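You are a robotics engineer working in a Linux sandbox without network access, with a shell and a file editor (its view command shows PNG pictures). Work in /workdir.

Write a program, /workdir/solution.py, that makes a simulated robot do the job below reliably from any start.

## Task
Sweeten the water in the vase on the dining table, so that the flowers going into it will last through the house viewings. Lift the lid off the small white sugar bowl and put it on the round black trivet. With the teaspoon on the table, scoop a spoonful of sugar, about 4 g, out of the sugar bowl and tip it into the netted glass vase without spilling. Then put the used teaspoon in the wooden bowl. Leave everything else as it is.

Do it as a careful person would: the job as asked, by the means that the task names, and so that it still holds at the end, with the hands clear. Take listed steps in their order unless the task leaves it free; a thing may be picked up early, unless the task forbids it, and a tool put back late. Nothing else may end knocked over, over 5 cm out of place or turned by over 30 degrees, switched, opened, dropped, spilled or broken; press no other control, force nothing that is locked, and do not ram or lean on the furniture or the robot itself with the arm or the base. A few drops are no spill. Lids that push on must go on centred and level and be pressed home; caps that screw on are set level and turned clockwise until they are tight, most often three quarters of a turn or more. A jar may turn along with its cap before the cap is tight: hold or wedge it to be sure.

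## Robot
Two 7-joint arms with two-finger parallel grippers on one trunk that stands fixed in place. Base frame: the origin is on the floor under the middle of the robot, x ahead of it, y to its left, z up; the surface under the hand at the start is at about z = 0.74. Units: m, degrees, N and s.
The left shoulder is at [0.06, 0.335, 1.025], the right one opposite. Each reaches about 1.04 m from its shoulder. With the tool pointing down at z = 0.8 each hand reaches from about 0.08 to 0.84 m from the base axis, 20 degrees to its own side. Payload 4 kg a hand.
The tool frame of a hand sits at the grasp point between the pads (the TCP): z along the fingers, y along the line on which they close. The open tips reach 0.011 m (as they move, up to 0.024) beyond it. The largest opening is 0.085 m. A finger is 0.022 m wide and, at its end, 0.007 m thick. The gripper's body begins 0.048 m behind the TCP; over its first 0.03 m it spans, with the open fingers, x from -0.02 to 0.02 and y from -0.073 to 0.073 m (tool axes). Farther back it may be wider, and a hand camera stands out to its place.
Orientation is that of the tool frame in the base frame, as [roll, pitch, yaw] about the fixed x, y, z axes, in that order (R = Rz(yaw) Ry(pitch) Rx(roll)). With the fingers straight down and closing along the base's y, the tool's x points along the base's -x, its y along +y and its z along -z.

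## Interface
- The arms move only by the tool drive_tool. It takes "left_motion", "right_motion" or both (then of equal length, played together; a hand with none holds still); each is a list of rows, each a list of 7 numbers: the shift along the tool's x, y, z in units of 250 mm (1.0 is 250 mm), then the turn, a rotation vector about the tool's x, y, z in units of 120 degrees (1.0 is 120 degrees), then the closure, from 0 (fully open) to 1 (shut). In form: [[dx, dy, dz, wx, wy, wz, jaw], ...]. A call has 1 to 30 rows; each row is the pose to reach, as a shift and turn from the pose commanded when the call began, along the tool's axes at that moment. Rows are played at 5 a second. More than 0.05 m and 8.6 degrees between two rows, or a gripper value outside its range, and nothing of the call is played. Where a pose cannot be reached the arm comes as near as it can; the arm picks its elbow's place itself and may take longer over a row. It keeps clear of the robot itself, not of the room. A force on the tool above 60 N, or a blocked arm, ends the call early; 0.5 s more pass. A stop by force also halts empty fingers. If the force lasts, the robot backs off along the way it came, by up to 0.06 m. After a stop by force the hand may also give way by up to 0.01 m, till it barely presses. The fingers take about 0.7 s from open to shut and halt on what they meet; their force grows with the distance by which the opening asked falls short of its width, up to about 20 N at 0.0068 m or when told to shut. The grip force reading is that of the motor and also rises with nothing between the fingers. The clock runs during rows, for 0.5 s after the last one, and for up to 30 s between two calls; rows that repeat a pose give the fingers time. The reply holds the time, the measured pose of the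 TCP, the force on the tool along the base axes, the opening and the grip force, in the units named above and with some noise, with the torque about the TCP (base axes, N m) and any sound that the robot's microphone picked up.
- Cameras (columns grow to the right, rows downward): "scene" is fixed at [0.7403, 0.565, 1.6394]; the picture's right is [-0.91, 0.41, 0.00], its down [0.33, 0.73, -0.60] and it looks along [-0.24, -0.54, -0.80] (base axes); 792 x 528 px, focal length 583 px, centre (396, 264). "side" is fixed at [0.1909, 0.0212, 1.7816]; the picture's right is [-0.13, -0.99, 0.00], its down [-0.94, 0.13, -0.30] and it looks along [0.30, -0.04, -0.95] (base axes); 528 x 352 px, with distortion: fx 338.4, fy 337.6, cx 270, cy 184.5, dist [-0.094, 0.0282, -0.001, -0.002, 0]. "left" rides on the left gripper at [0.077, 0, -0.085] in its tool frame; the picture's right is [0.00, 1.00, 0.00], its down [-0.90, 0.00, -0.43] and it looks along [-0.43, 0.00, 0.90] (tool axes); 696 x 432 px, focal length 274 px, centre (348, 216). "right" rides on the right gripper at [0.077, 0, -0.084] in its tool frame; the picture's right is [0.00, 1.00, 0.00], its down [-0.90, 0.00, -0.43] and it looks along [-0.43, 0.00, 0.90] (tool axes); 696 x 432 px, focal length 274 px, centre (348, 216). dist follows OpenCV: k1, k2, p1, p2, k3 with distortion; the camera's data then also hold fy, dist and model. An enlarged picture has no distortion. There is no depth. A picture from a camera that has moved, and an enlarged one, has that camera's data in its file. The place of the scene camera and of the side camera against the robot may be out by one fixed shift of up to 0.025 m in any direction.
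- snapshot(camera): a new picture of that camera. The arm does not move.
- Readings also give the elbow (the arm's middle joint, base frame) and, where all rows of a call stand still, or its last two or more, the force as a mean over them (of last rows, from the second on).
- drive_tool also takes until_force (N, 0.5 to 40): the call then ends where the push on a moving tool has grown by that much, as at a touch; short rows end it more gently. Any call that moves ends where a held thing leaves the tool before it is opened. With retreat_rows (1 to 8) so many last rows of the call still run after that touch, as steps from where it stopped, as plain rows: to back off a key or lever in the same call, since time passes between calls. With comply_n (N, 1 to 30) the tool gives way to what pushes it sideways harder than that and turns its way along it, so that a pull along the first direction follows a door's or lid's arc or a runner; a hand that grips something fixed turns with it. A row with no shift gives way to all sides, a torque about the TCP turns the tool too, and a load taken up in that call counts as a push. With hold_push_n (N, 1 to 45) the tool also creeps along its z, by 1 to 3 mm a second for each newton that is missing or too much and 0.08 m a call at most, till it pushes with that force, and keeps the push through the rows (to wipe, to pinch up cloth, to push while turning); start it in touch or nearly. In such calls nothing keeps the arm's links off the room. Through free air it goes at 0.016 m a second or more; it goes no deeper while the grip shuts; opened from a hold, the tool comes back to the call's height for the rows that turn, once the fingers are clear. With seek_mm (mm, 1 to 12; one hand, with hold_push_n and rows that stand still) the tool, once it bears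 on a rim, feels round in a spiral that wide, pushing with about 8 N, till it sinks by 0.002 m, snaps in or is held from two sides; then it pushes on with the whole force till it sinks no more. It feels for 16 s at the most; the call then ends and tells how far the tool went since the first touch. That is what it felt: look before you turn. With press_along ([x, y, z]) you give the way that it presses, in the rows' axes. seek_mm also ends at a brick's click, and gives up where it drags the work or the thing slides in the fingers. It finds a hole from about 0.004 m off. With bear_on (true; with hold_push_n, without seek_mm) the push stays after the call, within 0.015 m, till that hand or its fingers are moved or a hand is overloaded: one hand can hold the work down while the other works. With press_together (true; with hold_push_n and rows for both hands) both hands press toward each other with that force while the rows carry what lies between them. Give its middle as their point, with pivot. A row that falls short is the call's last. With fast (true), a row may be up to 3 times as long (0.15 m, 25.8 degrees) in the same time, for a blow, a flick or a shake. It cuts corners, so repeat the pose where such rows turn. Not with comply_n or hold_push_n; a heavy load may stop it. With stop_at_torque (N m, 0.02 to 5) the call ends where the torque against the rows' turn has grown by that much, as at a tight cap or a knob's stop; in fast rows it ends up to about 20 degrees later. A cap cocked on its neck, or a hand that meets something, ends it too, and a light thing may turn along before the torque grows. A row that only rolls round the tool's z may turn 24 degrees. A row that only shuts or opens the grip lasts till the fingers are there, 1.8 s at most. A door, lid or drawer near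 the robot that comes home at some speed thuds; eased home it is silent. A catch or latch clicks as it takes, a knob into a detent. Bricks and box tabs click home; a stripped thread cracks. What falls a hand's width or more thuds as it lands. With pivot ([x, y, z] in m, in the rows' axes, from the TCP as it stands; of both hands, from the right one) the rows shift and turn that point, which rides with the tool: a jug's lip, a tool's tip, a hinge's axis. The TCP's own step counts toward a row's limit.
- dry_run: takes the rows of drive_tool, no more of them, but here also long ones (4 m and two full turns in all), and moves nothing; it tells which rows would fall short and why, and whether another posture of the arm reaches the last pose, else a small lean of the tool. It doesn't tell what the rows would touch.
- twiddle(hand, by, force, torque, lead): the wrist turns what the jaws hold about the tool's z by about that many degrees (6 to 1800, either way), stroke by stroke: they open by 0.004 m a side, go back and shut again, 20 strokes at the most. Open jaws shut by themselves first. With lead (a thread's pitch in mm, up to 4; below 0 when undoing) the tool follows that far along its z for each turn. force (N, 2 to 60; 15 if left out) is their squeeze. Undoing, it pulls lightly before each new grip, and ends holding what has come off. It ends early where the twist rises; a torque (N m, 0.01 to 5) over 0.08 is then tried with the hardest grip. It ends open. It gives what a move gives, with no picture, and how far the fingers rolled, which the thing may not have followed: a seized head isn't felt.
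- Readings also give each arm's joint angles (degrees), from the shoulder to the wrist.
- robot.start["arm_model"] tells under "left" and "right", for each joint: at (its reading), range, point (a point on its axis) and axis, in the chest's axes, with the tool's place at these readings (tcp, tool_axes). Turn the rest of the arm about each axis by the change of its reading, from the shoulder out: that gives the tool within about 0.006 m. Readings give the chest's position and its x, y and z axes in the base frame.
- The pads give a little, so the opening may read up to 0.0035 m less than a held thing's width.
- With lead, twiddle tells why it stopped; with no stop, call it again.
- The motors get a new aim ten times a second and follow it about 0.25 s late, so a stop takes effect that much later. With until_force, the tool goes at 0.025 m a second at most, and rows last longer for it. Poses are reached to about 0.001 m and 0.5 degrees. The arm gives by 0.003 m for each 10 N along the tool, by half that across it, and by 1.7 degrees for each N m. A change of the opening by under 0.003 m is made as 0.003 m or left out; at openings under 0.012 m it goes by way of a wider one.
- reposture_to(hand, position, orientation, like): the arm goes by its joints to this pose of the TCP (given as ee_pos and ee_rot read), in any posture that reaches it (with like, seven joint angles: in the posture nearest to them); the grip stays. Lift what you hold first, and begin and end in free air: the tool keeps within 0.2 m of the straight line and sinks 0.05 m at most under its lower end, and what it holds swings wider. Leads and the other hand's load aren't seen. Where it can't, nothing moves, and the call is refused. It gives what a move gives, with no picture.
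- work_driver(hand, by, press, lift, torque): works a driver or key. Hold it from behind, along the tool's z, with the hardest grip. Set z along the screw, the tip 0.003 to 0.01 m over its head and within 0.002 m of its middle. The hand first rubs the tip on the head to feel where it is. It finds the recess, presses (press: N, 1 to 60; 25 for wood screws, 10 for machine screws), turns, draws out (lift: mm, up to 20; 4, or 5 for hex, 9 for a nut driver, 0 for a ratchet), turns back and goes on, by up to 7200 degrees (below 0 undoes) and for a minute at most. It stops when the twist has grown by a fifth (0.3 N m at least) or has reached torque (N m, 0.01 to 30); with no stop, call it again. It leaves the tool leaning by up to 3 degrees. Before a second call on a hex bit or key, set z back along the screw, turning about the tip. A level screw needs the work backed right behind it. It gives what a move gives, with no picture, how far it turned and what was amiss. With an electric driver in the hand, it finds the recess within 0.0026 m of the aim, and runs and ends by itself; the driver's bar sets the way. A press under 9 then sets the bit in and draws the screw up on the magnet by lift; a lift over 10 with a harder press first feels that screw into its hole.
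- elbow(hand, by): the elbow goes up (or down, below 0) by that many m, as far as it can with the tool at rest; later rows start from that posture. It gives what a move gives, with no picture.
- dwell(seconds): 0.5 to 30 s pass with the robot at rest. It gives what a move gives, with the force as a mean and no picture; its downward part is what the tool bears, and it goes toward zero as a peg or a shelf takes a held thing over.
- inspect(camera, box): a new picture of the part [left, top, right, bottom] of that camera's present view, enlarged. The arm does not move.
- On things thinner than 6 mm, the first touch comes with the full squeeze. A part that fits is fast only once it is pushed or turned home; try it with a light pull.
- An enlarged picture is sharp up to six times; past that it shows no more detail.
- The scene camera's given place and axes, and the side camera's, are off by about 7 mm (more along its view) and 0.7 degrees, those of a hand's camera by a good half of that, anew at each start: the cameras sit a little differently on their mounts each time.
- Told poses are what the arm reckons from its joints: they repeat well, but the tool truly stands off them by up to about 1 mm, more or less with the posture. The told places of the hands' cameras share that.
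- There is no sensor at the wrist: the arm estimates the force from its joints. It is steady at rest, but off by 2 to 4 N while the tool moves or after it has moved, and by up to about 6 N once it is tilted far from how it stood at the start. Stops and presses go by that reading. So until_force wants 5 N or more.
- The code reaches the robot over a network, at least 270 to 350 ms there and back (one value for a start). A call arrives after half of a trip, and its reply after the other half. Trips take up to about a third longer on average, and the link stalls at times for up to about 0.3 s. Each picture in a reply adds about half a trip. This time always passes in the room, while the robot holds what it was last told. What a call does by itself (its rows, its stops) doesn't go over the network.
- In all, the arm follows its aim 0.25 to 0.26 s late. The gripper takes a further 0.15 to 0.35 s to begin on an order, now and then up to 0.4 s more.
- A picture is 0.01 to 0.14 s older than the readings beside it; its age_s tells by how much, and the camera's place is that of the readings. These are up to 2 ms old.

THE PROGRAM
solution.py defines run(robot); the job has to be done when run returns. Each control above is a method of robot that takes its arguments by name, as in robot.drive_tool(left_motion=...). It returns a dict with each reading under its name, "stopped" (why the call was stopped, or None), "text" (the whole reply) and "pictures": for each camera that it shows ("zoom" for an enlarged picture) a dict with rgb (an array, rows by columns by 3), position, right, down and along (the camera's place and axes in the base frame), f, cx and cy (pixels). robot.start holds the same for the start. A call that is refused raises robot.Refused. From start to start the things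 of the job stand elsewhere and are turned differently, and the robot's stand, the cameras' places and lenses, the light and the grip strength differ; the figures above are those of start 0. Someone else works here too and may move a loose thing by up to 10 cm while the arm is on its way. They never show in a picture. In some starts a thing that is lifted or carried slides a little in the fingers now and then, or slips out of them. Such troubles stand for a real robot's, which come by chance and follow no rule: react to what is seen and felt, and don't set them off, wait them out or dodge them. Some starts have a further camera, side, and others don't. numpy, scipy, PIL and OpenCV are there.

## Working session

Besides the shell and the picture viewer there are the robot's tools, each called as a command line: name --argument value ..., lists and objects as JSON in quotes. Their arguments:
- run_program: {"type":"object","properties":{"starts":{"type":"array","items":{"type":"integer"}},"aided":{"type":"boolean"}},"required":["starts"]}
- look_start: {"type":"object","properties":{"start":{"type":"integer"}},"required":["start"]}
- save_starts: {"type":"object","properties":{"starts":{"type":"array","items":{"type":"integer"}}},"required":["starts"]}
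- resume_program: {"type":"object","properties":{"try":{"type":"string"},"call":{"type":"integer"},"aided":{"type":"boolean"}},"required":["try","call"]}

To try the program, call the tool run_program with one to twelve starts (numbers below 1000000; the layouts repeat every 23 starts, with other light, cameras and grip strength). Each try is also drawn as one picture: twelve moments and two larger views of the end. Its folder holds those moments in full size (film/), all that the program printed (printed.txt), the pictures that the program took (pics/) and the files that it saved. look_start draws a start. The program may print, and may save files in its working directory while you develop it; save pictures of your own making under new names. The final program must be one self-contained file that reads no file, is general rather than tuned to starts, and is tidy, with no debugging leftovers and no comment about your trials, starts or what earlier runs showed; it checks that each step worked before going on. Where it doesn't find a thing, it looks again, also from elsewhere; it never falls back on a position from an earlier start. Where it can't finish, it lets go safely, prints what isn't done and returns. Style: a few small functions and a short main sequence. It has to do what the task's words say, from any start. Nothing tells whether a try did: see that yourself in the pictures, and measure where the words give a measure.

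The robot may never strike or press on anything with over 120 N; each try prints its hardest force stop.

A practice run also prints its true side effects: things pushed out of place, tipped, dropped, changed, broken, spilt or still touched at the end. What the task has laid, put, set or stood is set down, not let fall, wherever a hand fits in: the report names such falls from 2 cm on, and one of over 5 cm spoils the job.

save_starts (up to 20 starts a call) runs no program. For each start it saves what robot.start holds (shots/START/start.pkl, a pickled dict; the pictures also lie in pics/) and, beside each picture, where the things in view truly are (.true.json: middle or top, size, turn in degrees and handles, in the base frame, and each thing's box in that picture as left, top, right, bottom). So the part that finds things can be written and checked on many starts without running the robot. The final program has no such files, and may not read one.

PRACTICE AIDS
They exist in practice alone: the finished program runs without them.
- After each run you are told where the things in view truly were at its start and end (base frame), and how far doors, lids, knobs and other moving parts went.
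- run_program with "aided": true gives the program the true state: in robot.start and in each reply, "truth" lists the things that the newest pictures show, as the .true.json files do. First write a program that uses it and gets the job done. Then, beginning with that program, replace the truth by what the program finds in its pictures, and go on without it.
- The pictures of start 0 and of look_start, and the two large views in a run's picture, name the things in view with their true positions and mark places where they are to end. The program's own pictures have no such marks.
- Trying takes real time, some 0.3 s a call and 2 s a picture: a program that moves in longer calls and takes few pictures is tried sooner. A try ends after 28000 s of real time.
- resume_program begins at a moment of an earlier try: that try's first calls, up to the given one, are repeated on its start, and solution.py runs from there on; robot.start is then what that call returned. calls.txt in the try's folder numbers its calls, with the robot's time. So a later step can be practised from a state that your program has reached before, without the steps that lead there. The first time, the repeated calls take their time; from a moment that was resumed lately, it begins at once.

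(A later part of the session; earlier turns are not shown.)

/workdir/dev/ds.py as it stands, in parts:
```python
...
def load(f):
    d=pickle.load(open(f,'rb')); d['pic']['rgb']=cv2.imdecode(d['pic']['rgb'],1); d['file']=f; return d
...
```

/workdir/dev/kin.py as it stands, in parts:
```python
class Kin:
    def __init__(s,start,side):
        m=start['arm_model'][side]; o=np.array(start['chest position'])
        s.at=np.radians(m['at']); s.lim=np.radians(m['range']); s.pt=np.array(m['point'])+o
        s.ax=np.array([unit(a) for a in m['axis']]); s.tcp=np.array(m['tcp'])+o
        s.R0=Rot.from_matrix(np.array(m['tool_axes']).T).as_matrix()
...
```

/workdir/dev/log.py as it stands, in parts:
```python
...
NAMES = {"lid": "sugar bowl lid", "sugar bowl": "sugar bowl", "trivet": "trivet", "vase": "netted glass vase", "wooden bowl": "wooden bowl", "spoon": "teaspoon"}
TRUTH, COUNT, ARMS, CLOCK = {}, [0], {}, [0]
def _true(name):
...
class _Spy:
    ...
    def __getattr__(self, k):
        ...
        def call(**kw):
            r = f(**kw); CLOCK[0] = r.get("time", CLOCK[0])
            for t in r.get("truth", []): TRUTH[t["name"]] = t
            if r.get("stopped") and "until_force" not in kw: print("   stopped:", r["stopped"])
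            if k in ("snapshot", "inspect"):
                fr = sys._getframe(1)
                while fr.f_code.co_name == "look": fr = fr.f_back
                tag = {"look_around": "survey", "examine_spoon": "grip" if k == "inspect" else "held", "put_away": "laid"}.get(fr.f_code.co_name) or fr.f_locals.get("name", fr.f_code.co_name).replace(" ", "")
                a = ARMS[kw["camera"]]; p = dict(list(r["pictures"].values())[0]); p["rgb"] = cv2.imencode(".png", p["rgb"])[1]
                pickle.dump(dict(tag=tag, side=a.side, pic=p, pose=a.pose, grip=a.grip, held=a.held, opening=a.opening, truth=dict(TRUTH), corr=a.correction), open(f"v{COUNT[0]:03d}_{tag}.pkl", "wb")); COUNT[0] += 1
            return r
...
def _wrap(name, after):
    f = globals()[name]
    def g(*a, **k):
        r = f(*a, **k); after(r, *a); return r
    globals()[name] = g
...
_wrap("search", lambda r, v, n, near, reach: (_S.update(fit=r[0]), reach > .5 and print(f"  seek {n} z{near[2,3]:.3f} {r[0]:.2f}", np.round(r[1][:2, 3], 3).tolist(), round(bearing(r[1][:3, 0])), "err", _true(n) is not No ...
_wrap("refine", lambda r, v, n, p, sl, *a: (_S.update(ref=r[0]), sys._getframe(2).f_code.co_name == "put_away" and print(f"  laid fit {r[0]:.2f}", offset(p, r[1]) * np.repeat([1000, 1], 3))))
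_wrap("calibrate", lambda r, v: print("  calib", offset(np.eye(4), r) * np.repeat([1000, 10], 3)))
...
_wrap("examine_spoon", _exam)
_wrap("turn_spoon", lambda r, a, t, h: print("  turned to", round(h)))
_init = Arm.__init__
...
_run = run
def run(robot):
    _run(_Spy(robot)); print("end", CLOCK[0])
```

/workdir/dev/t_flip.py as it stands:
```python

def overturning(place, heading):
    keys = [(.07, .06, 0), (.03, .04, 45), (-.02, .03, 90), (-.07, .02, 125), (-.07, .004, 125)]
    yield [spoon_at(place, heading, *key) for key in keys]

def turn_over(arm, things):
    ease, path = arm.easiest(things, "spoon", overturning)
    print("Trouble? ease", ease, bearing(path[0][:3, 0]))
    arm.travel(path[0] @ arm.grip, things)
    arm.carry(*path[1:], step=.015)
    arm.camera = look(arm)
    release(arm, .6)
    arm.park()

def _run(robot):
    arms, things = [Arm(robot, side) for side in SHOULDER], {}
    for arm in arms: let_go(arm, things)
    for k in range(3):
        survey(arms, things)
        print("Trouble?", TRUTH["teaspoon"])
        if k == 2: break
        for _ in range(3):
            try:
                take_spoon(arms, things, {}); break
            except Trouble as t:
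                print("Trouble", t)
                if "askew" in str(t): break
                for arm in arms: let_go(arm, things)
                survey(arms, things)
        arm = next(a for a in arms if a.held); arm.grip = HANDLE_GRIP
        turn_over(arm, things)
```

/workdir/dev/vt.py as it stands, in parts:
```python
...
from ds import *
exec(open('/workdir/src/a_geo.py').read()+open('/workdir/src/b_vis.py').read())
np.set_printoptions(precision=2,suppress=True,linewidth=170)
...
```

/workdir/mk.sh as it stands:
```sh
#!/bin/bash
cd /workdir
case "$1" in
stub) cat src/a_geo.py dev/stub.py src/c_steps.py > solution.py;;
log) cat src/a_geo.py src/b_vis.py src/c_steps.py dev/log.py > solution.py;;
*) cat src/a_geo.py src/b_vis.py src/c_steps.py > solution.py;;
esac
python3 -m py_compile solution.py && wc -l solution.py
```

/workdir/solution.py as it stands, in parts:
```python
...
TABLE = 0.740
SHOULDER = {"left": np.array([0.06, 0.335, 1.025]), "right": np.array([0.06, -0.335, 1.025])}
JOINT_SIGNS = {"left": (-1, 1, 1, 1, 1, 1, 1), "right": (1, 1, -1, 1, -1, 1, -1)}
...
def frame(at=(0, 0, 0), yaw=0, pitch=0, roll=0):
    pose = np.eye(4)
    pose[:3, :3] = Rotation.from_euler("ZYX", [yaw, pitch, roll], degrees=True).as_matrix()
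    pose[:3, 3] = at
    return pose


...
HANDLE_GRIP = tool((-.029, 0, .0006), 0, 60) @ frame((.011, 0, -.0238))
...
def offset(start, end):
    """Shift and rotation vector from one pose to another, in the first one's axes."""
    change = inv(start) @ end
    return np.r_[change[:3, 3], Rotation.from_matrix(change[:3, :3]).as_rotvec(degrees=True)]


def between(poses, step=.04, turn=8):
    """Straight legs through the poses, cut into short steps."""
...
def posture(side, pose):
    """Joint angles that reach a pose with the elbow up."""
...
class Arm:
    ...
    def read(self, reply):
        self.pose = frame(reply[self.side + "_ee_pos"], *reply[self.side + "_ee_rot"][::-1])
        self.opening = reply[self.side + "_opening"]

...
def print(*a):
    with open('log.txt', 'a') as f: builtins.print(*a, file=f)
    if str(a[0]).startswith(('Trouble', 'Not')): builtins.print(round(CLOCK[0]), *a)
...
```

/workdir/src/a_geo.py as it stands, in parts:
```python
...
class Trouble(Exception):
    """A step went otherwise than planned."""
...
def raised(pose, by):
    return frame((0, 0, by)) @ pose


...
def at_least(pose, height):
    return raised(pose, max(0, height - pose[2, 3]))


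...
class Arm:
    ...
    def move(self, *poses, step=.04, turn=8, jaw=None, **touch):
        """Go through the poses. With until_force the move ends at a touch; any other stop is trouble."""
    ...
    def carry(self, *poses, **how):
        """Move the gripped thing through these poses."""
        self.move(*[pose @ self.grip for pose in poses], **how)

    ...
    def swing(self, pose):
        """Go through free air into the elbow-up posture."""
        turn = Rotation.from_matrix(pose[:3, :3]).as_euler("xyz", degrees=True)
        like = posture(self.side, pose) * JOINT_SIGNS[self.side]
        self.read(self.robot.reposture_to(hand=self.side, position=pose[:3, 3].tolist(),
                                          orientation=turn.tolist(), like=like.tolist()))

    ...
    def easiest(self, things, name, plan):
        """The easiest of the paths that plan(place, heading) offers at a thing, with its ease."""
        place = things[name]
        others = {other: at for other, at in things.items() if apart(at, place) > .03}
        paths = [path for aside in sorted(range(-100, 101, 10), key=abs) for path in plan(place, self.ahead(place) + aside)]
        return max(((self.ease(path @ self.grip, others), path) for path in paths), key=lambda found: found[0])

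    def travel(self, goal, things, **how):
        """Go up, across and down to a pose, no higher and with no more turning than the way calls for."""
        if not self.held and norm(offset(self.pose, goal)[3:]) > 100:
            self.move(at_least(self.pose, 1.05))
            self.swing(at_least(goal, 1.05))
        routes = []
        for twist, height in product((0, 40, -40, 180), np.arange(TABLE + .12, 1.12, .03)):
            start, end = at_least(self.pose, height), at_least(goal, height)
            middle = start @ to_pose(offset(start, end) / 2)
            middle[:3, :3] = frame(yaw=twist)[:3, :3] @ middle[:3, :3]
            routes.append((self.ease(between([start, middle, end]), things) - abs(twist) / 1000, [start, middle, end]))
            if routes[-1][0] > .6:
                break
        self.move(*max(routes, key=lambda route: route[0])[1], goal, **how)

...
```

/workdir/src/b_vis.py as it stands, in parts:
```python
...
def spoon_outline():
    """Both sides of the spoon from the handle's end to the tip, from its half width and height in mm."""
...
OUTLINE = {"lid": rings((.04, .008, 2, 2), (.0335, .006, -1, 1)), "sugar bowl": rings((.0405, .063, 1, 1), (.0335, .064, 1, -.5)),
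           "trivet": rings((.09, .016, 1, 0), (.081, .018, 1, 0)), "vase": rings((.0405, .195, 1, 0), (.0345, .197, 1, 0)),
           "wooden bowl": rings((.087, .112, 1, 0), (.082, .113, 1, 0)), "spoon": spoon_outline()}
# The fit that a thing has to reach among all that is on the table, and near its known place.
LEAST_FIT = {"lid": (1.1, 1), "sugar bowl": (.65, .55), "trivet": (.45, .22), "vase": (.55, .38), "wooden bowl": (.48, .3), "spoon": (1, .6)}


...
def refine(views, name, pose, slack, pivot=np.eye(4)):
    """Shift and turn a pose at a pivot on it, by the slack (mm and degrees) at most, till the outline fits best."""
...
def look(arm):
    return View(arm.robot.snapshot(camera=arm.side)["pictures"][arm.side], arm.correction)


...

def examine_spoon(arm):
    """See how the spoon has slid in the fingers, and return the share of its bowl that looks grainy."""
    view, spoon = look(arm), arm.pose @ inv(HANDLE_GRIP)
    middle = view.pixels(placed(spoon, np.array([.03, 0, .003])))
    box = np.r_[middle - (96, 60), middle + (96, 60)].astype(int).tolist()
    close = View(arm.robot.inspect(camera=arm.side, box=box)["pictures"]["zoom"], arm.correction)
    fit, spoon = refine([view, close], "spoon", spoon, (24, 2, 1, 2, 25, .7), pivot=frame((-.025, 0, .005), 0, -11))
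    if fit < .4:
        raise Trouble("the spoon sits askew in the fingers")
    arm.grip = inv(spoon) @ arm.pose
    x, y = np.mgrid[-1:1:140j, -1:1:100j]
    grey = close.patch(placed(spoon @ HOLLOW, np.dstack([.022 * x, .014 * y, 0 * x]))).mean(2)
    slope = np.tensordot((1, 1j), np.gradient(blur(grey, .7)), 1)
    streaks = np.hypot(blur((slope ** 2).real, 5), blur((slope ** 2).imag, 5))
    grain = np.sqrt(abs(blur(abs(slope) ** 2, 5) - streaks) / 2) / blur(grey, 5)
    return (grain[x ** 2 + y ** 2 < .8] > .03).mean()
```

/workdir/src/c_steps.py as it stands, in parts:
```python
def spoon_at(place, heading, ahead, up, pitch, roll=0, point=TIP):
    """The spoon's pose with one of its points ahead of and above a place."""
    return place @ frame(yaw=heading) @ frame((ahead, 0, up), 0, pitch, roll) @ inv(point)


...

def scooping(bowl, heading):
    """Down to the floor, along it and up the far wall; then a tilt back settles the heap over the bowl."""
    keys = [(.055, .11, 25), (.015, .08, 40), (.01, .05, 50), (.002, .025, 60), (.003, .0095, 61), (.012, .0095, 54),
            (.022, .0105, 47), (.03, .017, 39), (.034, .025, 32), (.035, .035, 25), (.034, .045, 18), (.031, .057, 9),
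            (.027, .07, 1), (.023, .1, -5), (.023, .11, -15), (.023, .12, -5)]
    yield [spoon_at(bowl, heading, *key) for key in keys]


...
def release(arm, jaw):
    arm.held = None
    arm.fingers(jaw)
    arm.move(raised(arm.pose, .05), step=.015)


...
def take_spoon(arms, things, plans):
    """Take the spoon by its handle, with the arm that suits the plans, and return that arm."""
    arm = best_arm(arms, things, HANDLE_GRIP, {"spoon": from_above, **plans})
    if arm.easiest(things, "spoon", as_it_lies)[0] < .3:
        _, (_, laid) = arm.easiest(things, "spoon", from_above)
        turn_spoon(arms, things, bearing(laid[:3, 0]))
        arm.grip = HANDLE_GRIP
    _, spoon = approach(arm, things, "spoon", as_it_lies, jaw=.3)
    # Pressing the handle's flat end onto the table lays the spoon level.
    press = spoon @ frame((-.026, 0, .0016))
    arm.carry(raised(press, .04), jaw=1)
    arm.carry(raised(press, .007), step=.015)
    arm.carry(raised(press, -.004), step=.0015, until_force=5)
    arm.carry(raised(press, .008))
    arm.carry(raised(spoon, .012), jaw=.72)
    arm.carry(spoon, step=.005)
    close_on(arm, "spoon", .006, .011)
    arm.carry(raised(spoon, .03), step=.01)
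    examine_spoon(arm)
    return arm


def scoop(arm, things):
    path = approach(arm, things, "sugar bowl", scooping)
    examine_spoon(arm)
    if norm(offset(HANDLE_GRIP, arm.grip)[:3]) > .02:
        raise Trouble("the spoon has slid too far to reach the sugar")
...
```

```bash
cd /workdir && ./mk.sh log && cat dev/t_flip.py >> solution.py && cat >> solution.py <<'E'
def run(robot):
    arms = [Arm(robot, side) for side in SHOULDER]; arm = arms[1]; arm.jaw = 1; arm.grip = HANDLE_GRIP
    builtins.print(robot.start["right_joint angles"], posture("right", arm.pose) * JOINT_SIGNS["right"], robot.start["right_elbow"])
    path = next(overturning(frame((.563, -.332, TABLE)), -91))
    for pose in path[1:]:
        rows = [[*(offset(arm.pose, p) / np.repeat([.25, 120], 3)).tolist(), 1] for p in between([arm.pose, pose @ arm.grip], .015)]
        r = robot.drive_tool(right_motion=rows); arm.read(r)
        builtins.print(r["right_joint angles"], posture("right", pose @ arm.grip) * JOINT_SIGNS["right"], r["right_elbow"], offset(arm.pose, pose @ arm.grip) * np.repeat([1000, 1], 3), r["text"].split("\n")[0][:300])
E
```

```text
693 solution.py
```

resume_program --try "025_start12" --call 82 --aided true

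```text
start 12: the program ran to its end; ended at 233 s after 4 calls; force stops 0; side effects: tea spoon is still touched; picture: runs/026_start12/film.png
truly, at the start (base frame, m): sugar bowl lid middle [0.63, 0.0, 0.816], turned -90.0 degrees; trivet middle [0.62, 0.27, 0.749], turned -90.0 degrees; teaspoon middle [0.566, -0.329, 0.747], turned -51.0 degrees; sugar bowl middle [0.63, 0.0, 0.772], turned -90.0 degrees; netted glass vase middle [0.897, -0.005, 0.839], turned -48.0 degrees; wooden bowl middle [0.398, -0.082, 0.798], turned -159.0 degrees; checked place mat middle [0.361, 0.084, 0.741], its own corners [[0.213, 0.311, 0.742], [0.214, -0.131, 0.742], [0.506, -0.138, 0.742], [0.505, 0.304, 0.742]], 100% lying open; salt shaker middle [0.45, 0.45, 0.784], turned -90.0 degrees
truly, at the end (base frame, m): sugar bowl lid middle [0.63, 0.0, 0.816], turned -90.0 degrees; trivet middle [0.62, 0.27, 0.749], turned -90.0 degrees; teaspoon middle [0.564, -0.303, 0.822], turned 88.0 degrees; sugar bowl middle [0.63, 0.0, 0.772], turned -90.0 degrees; netted glass vase middle [0.897, -0.005, 0.839], turned -48.0 degrees; wooden bowl middle [0.398, -0.082, 0.798], turned -159.0 degrees; checked place mat middle [0.976, -0.285, 0.741], its own corners [[0.749, -0.434, 0.742], [1.191, -0.432, 0.742], [1.198, -0.14, 0.742], [0.756, -0.142, 0.743]], 100% lying open
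[-120.9, -89.6, -99.6, 70.1, -25.0, 77.3, -93.1] [  31.8   66.1   -0.    70.9   46.9   87.8 -145. ] [0.2651, 0.0382, 1.022]
[-134.1, -57.1, -109.6, 85.6, -40.4, 69.4, -65.3] [  13.9   39.    -0.    86.6   16.9   59.4 -114.1] [0.298, -0.0641, 1.2489] [ 0.1  0.3 -0.7 -0.  -0.1  0.5] time: 227.6
[-172.0, -49.0, -130.8, 86.2, -59.2, 87.1, -36.0] [-16.1  40.4  -0.   87.5 -32.3  64.6 -57.5] [0.3759, -0.2699, 1.2969] [ 1.2 -0.1  0.2 -0.   0.2  0.1] time: 229.7
[-175.4, -69.1, -112.0, 82.8, -83.1, 117.6, -22.8] [-29.7  62.5  -0.   78.  -52.8  87.1 -34. ] [0.4531, -0.284, 1.1701] [ 16.9  -0.6   7.1  -0.4 -16.6  -0.1] time: 231.3
[-175.2, -69.0, -112.1, 82.9, -83.1, 117.4, -22.8] [-29.7  64.2  -0.   77.6 -52.8  86.3 -32.9] [0.452, -0.283, 1.1699] [ 30.2  -0.1  16.9  -0.4 -16.7  -0. ] time: 232.4
```

```bash
cd /workdir && python3 - <<'E'
import pickle
st=pickle.load(open('shots/0/start.pkl','rb')); m=st['arm_model']['right']; print([j['range'] for j in m['joints']] if 'joints' in m else m)
s=open('/workdir/src/a_geo.py').read()
s=s.replace('''        if not self.held and norm(offset(self.pose, goal)[3:]) > 100:
            self.move(at_least(self.pose, 1.05))
            self.swing(at_least(goal, 1.05))
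''','''        if not self.held and (self.pose[2, 3] > 1.05 or norm(offset(self.pose, goal)[3:]) > 45):
            self.move(at_least(self.pose, 1.05))
            self.swing(at_least(goal, 1.05))
''')
open('/workdir/src/a_geo.py','w').write(s)
s=open('/workdir/src/b_vis.py').read()
s=s.replace('''"spoon": spoon_outline()}
''','''"spoon": spoon_outline()}
OUTLINE["upturned spoon"] = OUTLINE["spoon"].copy()
OUTLINE["upturned spoon"][..., 2] = .0155 - OUTLINE["spoon"][..., 2] - .07 * OUTLINE["spoon"][..., 0]
''').replace('"spoon": (1, .6)','"spoon": (1, .5)')
s=s.replace('''def examine_spoon(arm):''','''def lies_upturned(arm, spoon):
    view = look(arm)
    upright, upturned = (refine([view], name, spoon, (14, 4, 0, 0, 0, 5))[0] for name in ("spoon", "upturned spoon"))
    return upturned > upright + .1


def examine_spoon(arm):''')
open('/workdir/src/b_vis.py','w').write(s)
s=open('/workdir/src/c_steps.py').read()
s=s.replace('''def scooping(bowl, heading):''','''def overturning(place, heading):
    """End over end, till the spoon leans on its tip."""
    keys = [(.07, .06, 0), (.03, .04, 45), (-.02, .03, 90), (-.07, .02, 125), (-.07, .006, 125)]
    yield [spoon_at(place, heading, *key) for key in keys]


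def scooping(bowl, heading):''')
s=s.replace('''    # Pressing the handle's flat end''','''    upturned = lies_upturned(arm, spoon)
    # Pressing the handle's flat end''')
s=s.replace('''    arm.carry(raised(spoon, .03), step=.01)
    examine_spoon(arm)
''','''    arm.carry(raised(spoon, .03), step=.01)
    if upturned:
        _, path = arm.easiest(things, "spoon", overturning)
        arm.travel(path[0] @ arm.grip, things)
        arm.carry(*path[1:], step=.015)
        release(arm, .6)
        raise Trouble("the spoon lay upside down and had to be turned over")
    examine_spoon(arm)
''')
open('/workdir/src/c_steps.py','w').write(s)
s=open('/workdir/dev/log.py').read()
s=s.replace('''            if r.get("stopped") and''','''            for sd in ("left", "right"):
                if sd + "_elbow" in r:
                    j = np.array(r[sd + "_joint angles"]); m = np.min([j - LIM[sd][:, 0], LIM[sd][:, 1] - j], 0); ez = r[sd + "_elbow"][2]
                    if m.min() < WORST[0][0]: WORST[0] = (round(m.min()), sd, int(m.argmin()) + 1, round(CLOCK[0]))
                    if ez < WORST[1][0]: WORST[1] = (ez, sd, round(CLOCK[0]))
            if r.get("stopped") and''')
s=s.replace('''    _run(_Spy(robot)); print("end", CLOCK[0])''','''    for sd in ("left", "right"): LIM[sd] = np.array([j["range"] for j in robot.start["arm_model"][sd]["joints"]])
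    _run(_Spy(robot)); print("end", CLOCK[0], WORST)''').replace("TRUTH, COUNT,","LIM, WORST = {}, [(999,), (9,)]\nTRUTH, COUNT,")
s=s.replace('''_wrap("turn_spoon"''','''_wrap("refine", lambda r, v, n, *a: sys._getframe(2).f_code.co_name == "<genexpr>" and print(f"  side? {n} {r[0]:.2f}", TRUTH.get("teaspoon", {}).get("tilt")))
_wrap("turn_spoon"''').replace('''sys._getframe(2).f_code.co_name == "put_away"''','''sys._getframe(3).f_code.co_name == "put_away"''')
open('/workdir/dev/log.py','w').write(s)
E
```

```text
{'at': [-24.27, 18.86, -61.19, 89.49, 16.65, 81.5, 141.89], 'range': [[-175.0, 175.0], [-126.0, 126.0], [-175.0, 175.0], [2.0, 145.0], [-175.0, 175.0], [-117.0, 117.0], [-175.0, 175.0]], 'point': [[0.06, -0.33, -0.1284], [0.0578, -0.3349, 0.0], [0.1172, -0.3687, 0.1991], [0.1756, -0.3916, 0.4], [0.3343, -0.2595, 0.3711], [0.4167, -0.1947, 0.3555], [0.4166, -0.1945, 0.188]], 'axis': [[0.0, 0.0, 1.0], [0.411, 0.9116, 0.0], [-0.2947, 0.1328, -0.9463], [-0.5578, 0.7801, 0.2832], [-0.7785, -0.6101, 0.1473], [-0.6169, 0.7871, -0.0001], [-0.0005, -0.0002, 1.0]], 'slides': [False, False, False, False, False, False, False], 'tcp': [0.4167, -0.1945, 0.046], 'tool_axes': [[-1.0, 0.0005, -0.0005], [0.0005, 1.0, 0.0002], [0.0005, 0.0002, -1.0]]}
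```

```bash
cd /workdir && cat mk.sh && cat src/a_geo.py
```

```text
#!/bin/bash
cd /workdir
case "$1" in
stub) cat src/a_geo.py dev/stub.py src/c_steps.py > solution.py;;
log) cat src/a_geo.py src/b_vis.py src/c_steps.py dev/log.py > solution.py;;
*) cat src/a_geo.py src/b_vis.py src/c_steps.py > solution.py;;
esac
python3 -m py_compile solution.py && wc -l solution.py
"""Put the sugar bowl's lid on the trivet, tip a spoonful of sugar into the vase,
and lay the teaspoon in the wooden bowl. Units are metres and degrees; poses are 4x4 matrices."""
from itertools import permutations, product

import cv2
import numpy as np
from numpy.linalg import inv, norm
from scipy.ndimage import map_coordinates
from scipy.optimize import differential_evolution, least_squares
from scipy.spatial.transform import Rotation

TABLE = 0.740
SHOULDER = {"left": np.array([0.06, 0.335, 1.025]), "right": np.array([0.06, -0.335, 1.025])}
JOINT_SIGNS = {"left": (-1, 1, 1, 1, 1, 1, 1), "right": (1, 1, -1, 1, -1, 1, -1)}
UPPER_ARM, FOREARM, WRIST_TO_TCP = 0.4208, 0.3143, 0.3095
# Balls that cover the hand, its camera and the spoon: x, y, z in the tool frame, radius.
HAND = np.array([(0, 0, .01, .015), (0, 0, -.03, .035), (0, 0, -.08, .055), (0, 0, -.15, .05),
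                 (0, 0, -.23, .05), (0, 0, -.31, .06), (.08, 0, -.1, .04), (.035, 0, .09, .02)])
# The robot's own pole and arm bases as upright cylinders: x, y, top, radius.
TRUNK = [(0, 0, 2, .1), (.06, .335, 1.1, .1), (.06, -.335, 1.1, .1)]
# Radius and height of the round things. A thing's place is the middle of its foot.
SIZE = {"lid": (.039, .036), "sugar bowl": (.045, .065), "trivet": (.09, .018),
        "vase": (.066, .198), "wooden bowl": (.087, .113)}


class Trouble(Exception):
    """A step went otherwise than planned."""


def frame(at=(0, 0, 0), yaw=0, pitch=0, roll=0):
    pose = np.eye(4)
    pose[:3, :3] = Rotation.from_euler("ZYX", [yaw, pitch, roll], degrees=True).as_matrix()
    pose[:3, 3] = at
    return pose


def tool(at, heading, lean):
    """The hand leaning from straight down toward a heading, its camera ahead and on top."""
    return frame(at, heading, -lean, 180)


def raised(pose, by):
    return frame((0, 0, by)) @ pose


# The spoon's frame lies under its middle on the table, x toward its tip.
TIP, HOLLOW = frame((.07, 0, .009)), frame((.047, 0, .009))
# The tool's pose in the frames of the lid and of the spoon. The shut pads' lower corner bears the handle.
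KNOB_GRIP = tool((0, 0, .032), 0, 30) @ frame((0, 0, -.017))
UPRIGHT_GRIP = tool((0, 0, .026), 0, 0)
HANDLE_GRIP = tool((-.029, 0, .0006), 0, 60) @ frame((.011, 0, -.0238))


def at_least(pose, height):
    return raised(pose, max(0, height - pose[2, 3]))


def bearing(vector):
    return np.degrees(np.arctan2(vector[1], vector[0]))


def apart(one, other):
    return norm(one[:2, 3] - other[:2, 3])


def to_pose(six):
    """Shifts and rotation vectors, (..., 6), as poses."""
    six = np.asarray(six, float)
    pose = np.zeros(six.shape[:-1] + (4, 4))
    pose[..., :3, :3] = Rotation.from_rotvec(six[..., 3:], degrees=True).as_matrix()
    pose[..., :3, 3], pose[..., 3, 3] = six[..., :3], 1
    return pose


def offset(start, end):
    """Shift and rotation vector from one pose to another, in the first one's axes."""
    change = inv(start) @ end
    return np.r_[change[:3, 3], Rotation.from_matrix(change[:3, :3]).as_rotvec(degrees=True)]


def between(poses, step=.04, turn=8):
    """Straight legs through the poses, cut into short steps."""
    path = []
    for start, end in zip(poses, poses[1:]):
        leg = offset(start, end)
        count = int(max(norm(leg[:3]) / step, norm(leg[3:]) / turn)) + 1
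        path += [start @ to_pose(leg * (k + 1) / count) for k in range(count)]
    return path


def clearance(poses, things, posts=()):
    """The smallest gap between the hand at these poses and the things or further posts."""
    x, y, z = (np.array(poses)[:, :3] @ np.c_[HAND[:, :3], np.ones(len(HAND))].T).transpose(1, 0, 2)
    posts = [*posts] + [(*place[:2, 3], place[2, 3] + SIZE[name][1], SIZE[name][0])
                        for name, place in things.items() if name in SIZE]
    return min((np.maximum(np.hypot(x - px, y - py) - radius, z - top) - HAND[:, 3]).min()
               for px, py, top, radius in posts)


def posture(side, pose):
    """Joint angles that reach a pose with the elbow up."""
    wrist = pose[:3, 3] - WRIST_TO_TCP * pose[:3, 2] - SHOULDER[side]
    cosine = (wrist @ wrist - UPPER_ARM ** 2 - FOREARM ** 2) / (2 * UPPER_ARM * FOREARM)
    elbow = np.arccos(np.clip(cosine, -1, 1))
    tilt = np.arccos(wrist[2] / norm(wrist)) - np.arctan2(FOREARM * np.sin(elbow), UPPER_ARM + FOREARM * np.cos(elbow))
    hand = inv(frame(yaw=bearing(wrist), pitch=np.degrees(tilt + elbow))) @ pose @ frame(yaw=180)
    angles = Rotation.from_matrix(hand[:3, :3]).as_euler("ZYZ", degrees=True)
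    mirrored = (angles * (1, -1, 1) + (360, 180, 360)) % 360 - 180
    angles = min(angles, mirrored, key=lambda a: abs(a[0]) + abs(a[2]) / 2)
    return np.r_[bearing(wrist), np.degrees(tilt), 0, np.degrees(elbow), angles]


class Arm:
    def __init__(self, robot, side):
        self.robot, self.side, self.jaw = robot, side, 0.0
        self.held = None  # name of what the fingers hold
        self.grip = np.eye(4)  # the tool's pose in the frame of what it holds, or is about to
        self.origin = None  # the tool's pose where it took hold
        self.correction = np.eye(4)  # how the hand's camera sits off its told mount
        self.read(robot.start)
        self.aim = self.ahead(frame((.6, self.pose[1, 3], 0)))  # bearing of this arm's part of the table

    def read(self, reply):
        self.pose = frame(reply[self.side + "_ee_pos"], *reply[self.side + "_ee_rot"][::-1])
        self.opening = reply[self.side + "_opening"]

    def move(self, *poses, step=.04, turn=8, jaw=None, **touch):
        """Go through the poses. With until_force the move ends at a touch; any other stop is trouble."""
        self.jaw = self.jaw if jaw is None else jaw
        path = between([self.pose, *poses], step, turn)
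        for first in range(0, len(path), 30):
            rows = [[*(offset(self.pose, pose) / np.repeat([.25, 120], 3)).tolist(), self.jaw]
                    for pose in path[first:first + 30]]
            reply = self.robot.drive_tool(**{self.side + "_motion": rows}, **touch)
            self.read(reply)
            if self.held and (self.opening < .0015 or "left the tool" in (reply["stopped"] or "")):
                name, self.held = self.held, None
                raise Trouble(f"the {name} slipped out")
            if reply["stopped"] and touch:
                return
            miss = offset(self.pose, path[first + len(rows) - 1])
            if reply["stopped"] or norm(miss[:3]) > .012 or norm(miss[3:]) > 4:
                raise Trouble(reply["stopped"] or "the arm fell short of its aim")

    def carry(self, *poses, **how):
        """Move the gripped thing through these poses."""
        self.move(*[pose @ self.grip for pose in poses], **how)

    def fingers(self, jaw):
        self.move(self.pose, jaw=jaw)

    def swing(self, pose):
        """Go through free air into the elbow-up posture."""
        turn = Rotation.from_matrix(pose[:3, :3]).as_euler("xyz", degrees=True)
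        like = posture(self.side, pose) * JOINT_SIGNS[self.side]
        self.read(self.robot.reposture_to(hand=self.side, position=pose[:3, 3].tolist(),
                                          orientation=turn.tolist(), like=like.tolist()))

    def ease(self, poses, things):
        """How far the arm keeps from joint limits and obstacles at these poses: 1 is ample, below 0 won't do."""
        joints = np.abs([posture(self.side, pose) for pose in poses])
        room = min((joints[:, 3] - 18).min(), (np.array([140, 170, 112, 172]) - joints[:, 3:]).min())
        return min(room / 20, clearance(poses, things, TRUNK) / .04, 1)

    def ahead(self, place):
        return bearing(place[:3, 3] - SHOULDER[self.side])

    def easiest(self, things, name, plan):
        """The easiest of the paths that plan(place, heading) offers at a thing, with its ease."""
        place = things[name]
        others = {other: at for other, at in things.items() if apart(at, place) > .03}
        paths = [path for aside in sorted(range(-100, 101, 10), key=abs) for path in plan(place, self.ahead(place) + aside)]
        return max(((self.ease(path @ self.grip, others), path) for path in paths), key=lambda found: found[0])

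    def travel(self, goal, things, **how):
        """Go up, across and down to a pose, no higher and with no more turning than the way calls for."""
        if not self.held and (self.pose[2, 3] > 1.05 or norm(offset(self.pose, goal)[3:]) > 45):
            self.move(at_least(self.pose, 1.05))
            self.swing(at_least(goal, 1.05))
        routes = []
        for twist, height in product((0, 40, -40, 180), np.arange(TABLE + .12, 1.12, .03)):
            start, end = at_least(self.pose, height), at_least(goal, height)
            middle = start @ to_pose(offset(start, end) / 2)
            middle[:3, :3] = frame(yaw=twist)[:3, :3] @ middle[:3, :3]
            routes.append((self.ease(between([start, middle, end]), things) - abs(twist) / 1000, [start, middle, end]))
            if routes[-1][0] > .6:
                break
        self.move(*max(routes, key=lambda route: route[0])[1], goal, **how)

    def park(self):
        self.move(at_least(self.pose, 1.05), jaw=0)
        self.swing(tool((.38, 1.2 * SHOULDER[self.side][1], 1.25), 0, 30))
```

```bash
cd /workdir && cat src/b_vis.py
```

```text
def blur(image, sigma):
    return cv2.GaussianBlur(image, (0, 0), sigma)


def sample(layer, pixels):
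    return map_coordinates(layer, [pixels[..., 1], pixels[..., 0]], order=1)


def placed(pose, points):
    return points @ pose[:3, :3].T + pose[:3, 3]


def edges(image, sigma):
    """Two complex layers: the direction of any edge, as twice its normal's angle, and the way
    in which the wood's orange gives way to grey. Their size tends to 1 where the edge is clear."""
    smooth = blur(image, sigma)
    layers = np.dstack([smooth, smooth[..., 2] / (smooth[..., 0] + smooth[..., 2] + .1)])
    slope = (cv2.Sobel(layers, -1, 1, 0) + 1j * cv2.Sobel(layers, -1, 0, 1)) * sigma
    colour, grey = slope[..., :3], slope[..., 3]
    return (colour ** 2).sum(-1) / ((abs(colour) ** 2).sum(-1) + .06), grey / np.hypot(abs(grey), .15)


def outline(*lines):
    """Lines as short strokes, (stroke, end, 5). A line runs anticlockwise from above; its points
    are x, y, z and the weights of the two kinds of edge."""
    return np.concatenate([np.stack([line[:-1], line[1:]], 1) for line in lines])


def rings(*sizes):
    angle = np.linspace(0, 2 * np.pi, 61)
    return outline(*[np.c_[radius * np.cos(angle), radius * np.sin(angle), np.tile(rest, (61, 1))] for radius, *rest in sizes])


def spoon_outline():
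    """Both sides of the spoon from the handle's end to the tip, from its half width and height in mm."""
    shape = np.array([
        (-69.3, 0, 2), (-68.5, 2.7, 2), (-65, 4.1, 2.2), (-55, 4.2, 2.5), (-44, 4.2, 3.2), (-32, 3.8, 5), (-19, 3.3, 7.5),
        (-6, 2.5, 10.3), (7, 1.9, 12.9), (21, 2.1, 13.8), (24.8, 4.1, 12.4), (27.8, 7.9, 11.1), (34, 12.5, 10.1),
        (42.3, 14.5, 9.4), (52.8, 13.7, 9.4), (61, 10.7, 9.6), (66.8, 7.1, 10.1), (69.8, 3.5, 10.4), (69.3, 0, 10.4)]) / 1000
    steps = np.linspace(0, len(shape) - 1, 55)
    side = np.c_[np.transpose([np.interp(steps, range(len(shape)), values) for values in shape.T]), np.ones((55, 2))]
    return outline(side[::-1], side * (1, -1, 1, 1, 1))


# The lid has no edge where the open sugar bowl has its inner one.
OUTLINE = {"lid": rings((.04, .008, 2, 2), (.0335, .006, -1, 1)), "sugar bowl": rings((.0405, .063, 1, 1), (.0335, .064, 1, -.5)),
           "trivet": rings((.09, .016, 1, 0), (.081, .018, 1, 0)), "vase": rings((.0405, .195, 1, 0), (.0345, .197, 1, 0)),
           "wooden bowl": rings((.087, .112, 1, 0), (.082, .113, 1, 0)), "spoon": spoon_outline()}
OUTLINE["upturned spoon"] = OUTLINE["spoon"].copy()
OUTLINE["upturned spoon"][..., 2] = .0155 - OUTLINE["spoon"][..., 2] - .07 * OUTLINE["spoon"][..., 0]
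# The fit that a thing has to reach among all that is on the table, and near its known place.
LEAST_FIT = {"lid": (1.1, 1), "sugar bowl": (.65, .55), "trivet": (.45, .22), "vase": (.55, .38), "wooden bowl": (.48, .3), "spoon": (1, .5)}


class View:
    """One picture with its camera's pose."""

    def __init__(self, picture, correction):
        self.image = picture["rgb"].astype(np.float32) / 255
        self.focal, self.centre = picture["f"], np.array([picture["cx"], picture["cy"]]) - .5
        self.told = np.eye(4)
        self.told[:3] = np.transpose([picture[key] for key in ("right", "down", "along", "position")])
        self.pose = self.told @ correction

    def pixels(self, points):
        local = (points - self.pose[:3, 3]) @ self.pose[:3, :3]
        return self.centre + self.focal * local[..., :2] / np.maximum(local[..., 2:], 1e-3)

    def on_table(self, pixels):
        rays = np.c_[(pixels - self.centre) / self.focal, np.ones(len(pixels))] @ self.pose[:3, :3].T
        return self.pose[:3, 3] + rays * (TABLE + .0015 - self.pose[2, 3]) / rays[:, 2:]

    def patch(self, points):
        return cv2.remap(blur(self.image, .7), self.pixels(points).astype(np.float32), None, cv2.INTER_LINEAR)

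    def shows(self, pixels):
        """Which pixels lie in the picture and clear of the open fingers."""
        across, down = np.moveaxis((pixels - self.centre) / self.focal, -1, 0)
        clear = (down < .1 + np.maximum(abs(across) - .6, 0) * .55) | (abs(across) < .3) & (down < .62)
        return clear & (pixels > 3).all(-1) & (pixels < np.array(self.image.shape[1::-1]) - 4).all(-1)


def calibrate(views):
    """How the camera sits off its told mount: the correction that makes the views agree on the table top."""
    grid = np.mgrid[0:696:4, 0:432:4].reshape(2, -1).T.astype(float)
    pairs = [(one, other, grid[one.shows(grid) & other.shows(other.pixels(one.on_table(grid)))])
             for one, other in permutations(views, 2)]

    def mismatch(error):
        for view in views:
            view.pose = view.told @ to_pose(error * scale)
        return np.concatenate([sample(detail[one], pixels) - sample(detail[other], other.pixels(one.on_table(pixels)))
                               for one, other, pixels in pairs] + [error * .02])

    error, scale, detail = np.zeros(6), np.repeat([.001, .1], 3), {}
    for sigma in (5, 2.5, 1.2):
        for view in views:
            red = view.image[..., 0].astype(float)
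            band = blur(red, sigma) - blur(red, 3 * sigma)
            detail[view] = band / np.sqrt(blur(band ** 2, 4 * sigma) + 4e-5)
        error = least_squares(mismatch, error, loss="cauchy", f_scale=.5, max_nfev=15).x
    mismatch(error)
    return to_pose(error * scale)


def search(views, name, near, reach, cell=.002):
    """How well a thing's outline fits the views at best, within reach of a pose and at its height, and where."""
    strokes, count = OUTLINE[name], int(2 * reach / cell)
    side = np.arange(-50, count + 50) * cell - reach
    plane = np.dstack([*np.meshgrid(side, side), np.full((len(side),) * 2, strokes[..., 2].mean())]) + near[:3, 3]
    shown = np.array([view.shows(view.pixels(plane)) for view in views])
    fields = sum(np.array(edges(view.patch(plane), 1)) * mask for view, mask in zip(views, shown))
    direction, grey = (fields / np.maximum(shown.sum(0), 1) ** .75).astype(np.complex64)

    def fit(part, yaw):
        flat = (part[..., 0] + 1j * part[..., 1]) * np.exp(1j * np.radians(yaw)) / cell
        inward = 1j * np.exp(1j * np.angle(flat[:, 1] - flat[:, 0]))
        weights = (part[:, 0, 3:] / np.c_[inward ** 2, inward]).astype(np.complex64)
        total = 0
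        for middle, (for_direction, for_grey) in zip(flat.mean(1) + 50.5 + 50.5j, weights):
            window = np.s_[int(middle.imag):int(middle.imag) + count, int(middle.real):int(middle.real) + count]
            total += direction[window] * for_direction + grey[window] * for_grey
        return total.real / len(part)

    # Each quarter of the spoon has to fit, so that no mere edge or bar passes for it.
    yaws, parts = (range(0, 360, 6), np.split(strokes, 4)) if name == "spoon" else ([0], [strokes])
    found = []
    for yaw in yaws:
        weakest = np.min([fit(part, yaw) for part in parts], 0)
        row, column = np.unravel_index(weakest.argmax(), weakest.shape)
        found.append((weakest.max(), frame(near[:3, 3] + (side[column + 50], side[row + 50], 0), yaw)))
    return max(found, key=lambda one: one[0])


def match(view, fields, strokes, poses):
    """How well an outline lies on a view's edges, for each of some poses."""
    ends = view.pixels(np.einsum("pij,sej->psei", poses[:, :3, :3], strokes[..., :3]) + poses[:, None, None, :3, 3])
    inward = -1j * np.exp(1j * np.angle((ends[:, :, 1] - ends[:, :, 0]) @ (1, 1j)))
    direction, grey = (sample(field, ends.mean(2)) for field in fields)
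    return (strokes[:, 0, 3] * direction / inward ** 2 + strokes[:, 0, 4] * grey / inward).real.mean(1)


def refine(views, name, pose, slack, pivot=np.eye(4)):
    """Shift and turn a pose at a pivot on it, by the slack (mm and degrees) at most, till the outline fits best."""
    def moved(shares):
        return pose @ pivot @ inv(to_pose(shares.T * slack * np.repeat([.001, 1], 3))) @ inv(pivot)

    def misfit(shares):
        fits = [match(view, field, OUTLINE[name], moved(shares)) for view, field in zip(views, fields)]
        return .02 * (shares ** 2).sum(0) - np.mean(fits, 0)

    tries = np.random.default_rng(0).uniform(-1, 1, (150, 6))
    for sigma in (3, 1.2):
        fields = [edges(view.image, sigma * max(1, view.focal / 600)) for view in views]
        best = differential_evolution(misfit, [(-1, 1)] * 6, strategy="rand1bin", maxiter=30, tol=0, mutation=.5, recombination=.9,
                                      seed=0, polish=False, init=tries, updating="deferred", vectorized=True)
        tries = best.population
    return -best.fun, moved(best.x)


def look(arm):
    return View(arm.robot.snapshot(camera=arm.side)["pictures"][arm.side], arm.correction)


def look_around(arm, aside):
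    """Three views from high over the arm's part of the table."""
    base = frame(SHOULDER[arm.side], np.clip(arm.aim + aside, -35, 35))
    views = []
    for x, y, z, heading, lean in (.48, -.13, .11, 75, 27), (.61, 0, .16, 0, 48), (.48, .13, .11, -75, 27):
        (arm.move if views else arm.swing)(base @ tool((x, y, z), heading, lean))
        views.append(look(arm))
    arm.park()
    return views


def note(things, name, place):
    things[name] = place
    if name == "lid" and place[2, 3] > TABLE + .05:
        things["sugar bowl"] = frame((*place[:2, 3], TABLE))


def survey(arms, things):
    """Find all things from above, and look from elsewhere for those that don't show."""
    views, missing = [], ["lid", "trivet", "vase", "wooden bowl", "spoon"]
    for aside in (0, 20, -20):
        for arm in arms:
            views += look_around(arm, aside)
            if not things and not aside:
                arm.correction = calibrate(views[-3:])
        for name in missing.copy():
            # The lid may lie on the sugar bowl, the trivet or the table.
            heights = (.058, .018, 0) if name == "lid" and "sugar bowl" in things else (.058,) if name == "lid" else (0,)
            fit, place = max((search(views, name, frame((.65, 0, TABLE + up)), .8) for up in heights), key=lambda one: one[0])
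            if fit > LEAST_FIT[name][0]:
                note(things, name, place)
                missing.remove(name)
        if not missing:
            return
    raise Trouble("nowhere to be seen: " + ", ".join(missing))


def locate(arm, name, things):
    """True up a thing's place from where the hand is."""
    view = look(arm)
    fit, place = search([view], name, things[name], .13)
    if fit < LEAST_FIT[name][1]:
        raise Trouble(f"the {name} is not in sight")
    note(things, name, refine([view], name, place, (4, 4, 0, 0, 0, 5 if name == "spoon" else 0))[1])


def lies_upturned(arm, spoon):
    view = look(arm)
    upright, upturned = (refine([view], name, spoon, (14, 4, 0, 0, 0, 5))[0] for name in ("spoon", "upturned spoon"))
    return upturned > upright + .1


def examine_spoon(arm):
    """See how the spoon has slid in the fingers, and return the share of its bowl that looks grainy."""
    view, spoon = look(arm), arm.pose @ inv(HANDLE_GRIP)
    middle = view.pixels(placed(spoon, np.array([.03, 0, .003])))
    box = np.r_[middle - (96, 60), middle + (96, 60)].astype(int).tolist()
    close = View(arm.robot.inspect(camera=arm.side, box=box)["pictures"]["zoom"], arm.correction)
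    fit, spoon = refine([view, close], "spoon", spoon, (24, 2, 1, 2, 25, .7), pivot=frame((-.025, 0, .005), 0, -11))
    if fit < .4:
        raise Trouble("the spoon sits askew in the fingers")
    arm.grip = inv(spoon) @ arm.pose
    x, y = np.mgrid[-1:1:140j, -1:1:100j]
    grey = close.patch(placed(spoon @ HOLLOW, np.dstack([.022 * x, .014 * y, 0 * x]))).mean(2)
    slope = np.tensordot((1, 1j), np.gradient(blur(grey, .7)), 1)
    streaks = np.hypot(blur((slope ** 2).real, 5), blur((slope ** 2).imag, 5))
    grain = np.sqrt(abs(blur(abs(slope) ** 2, 5) - streaks) / 2) / blur(grey, 5)
    return (grain[x ** 2 + y ** 2 < .8] > .03).mean()
```

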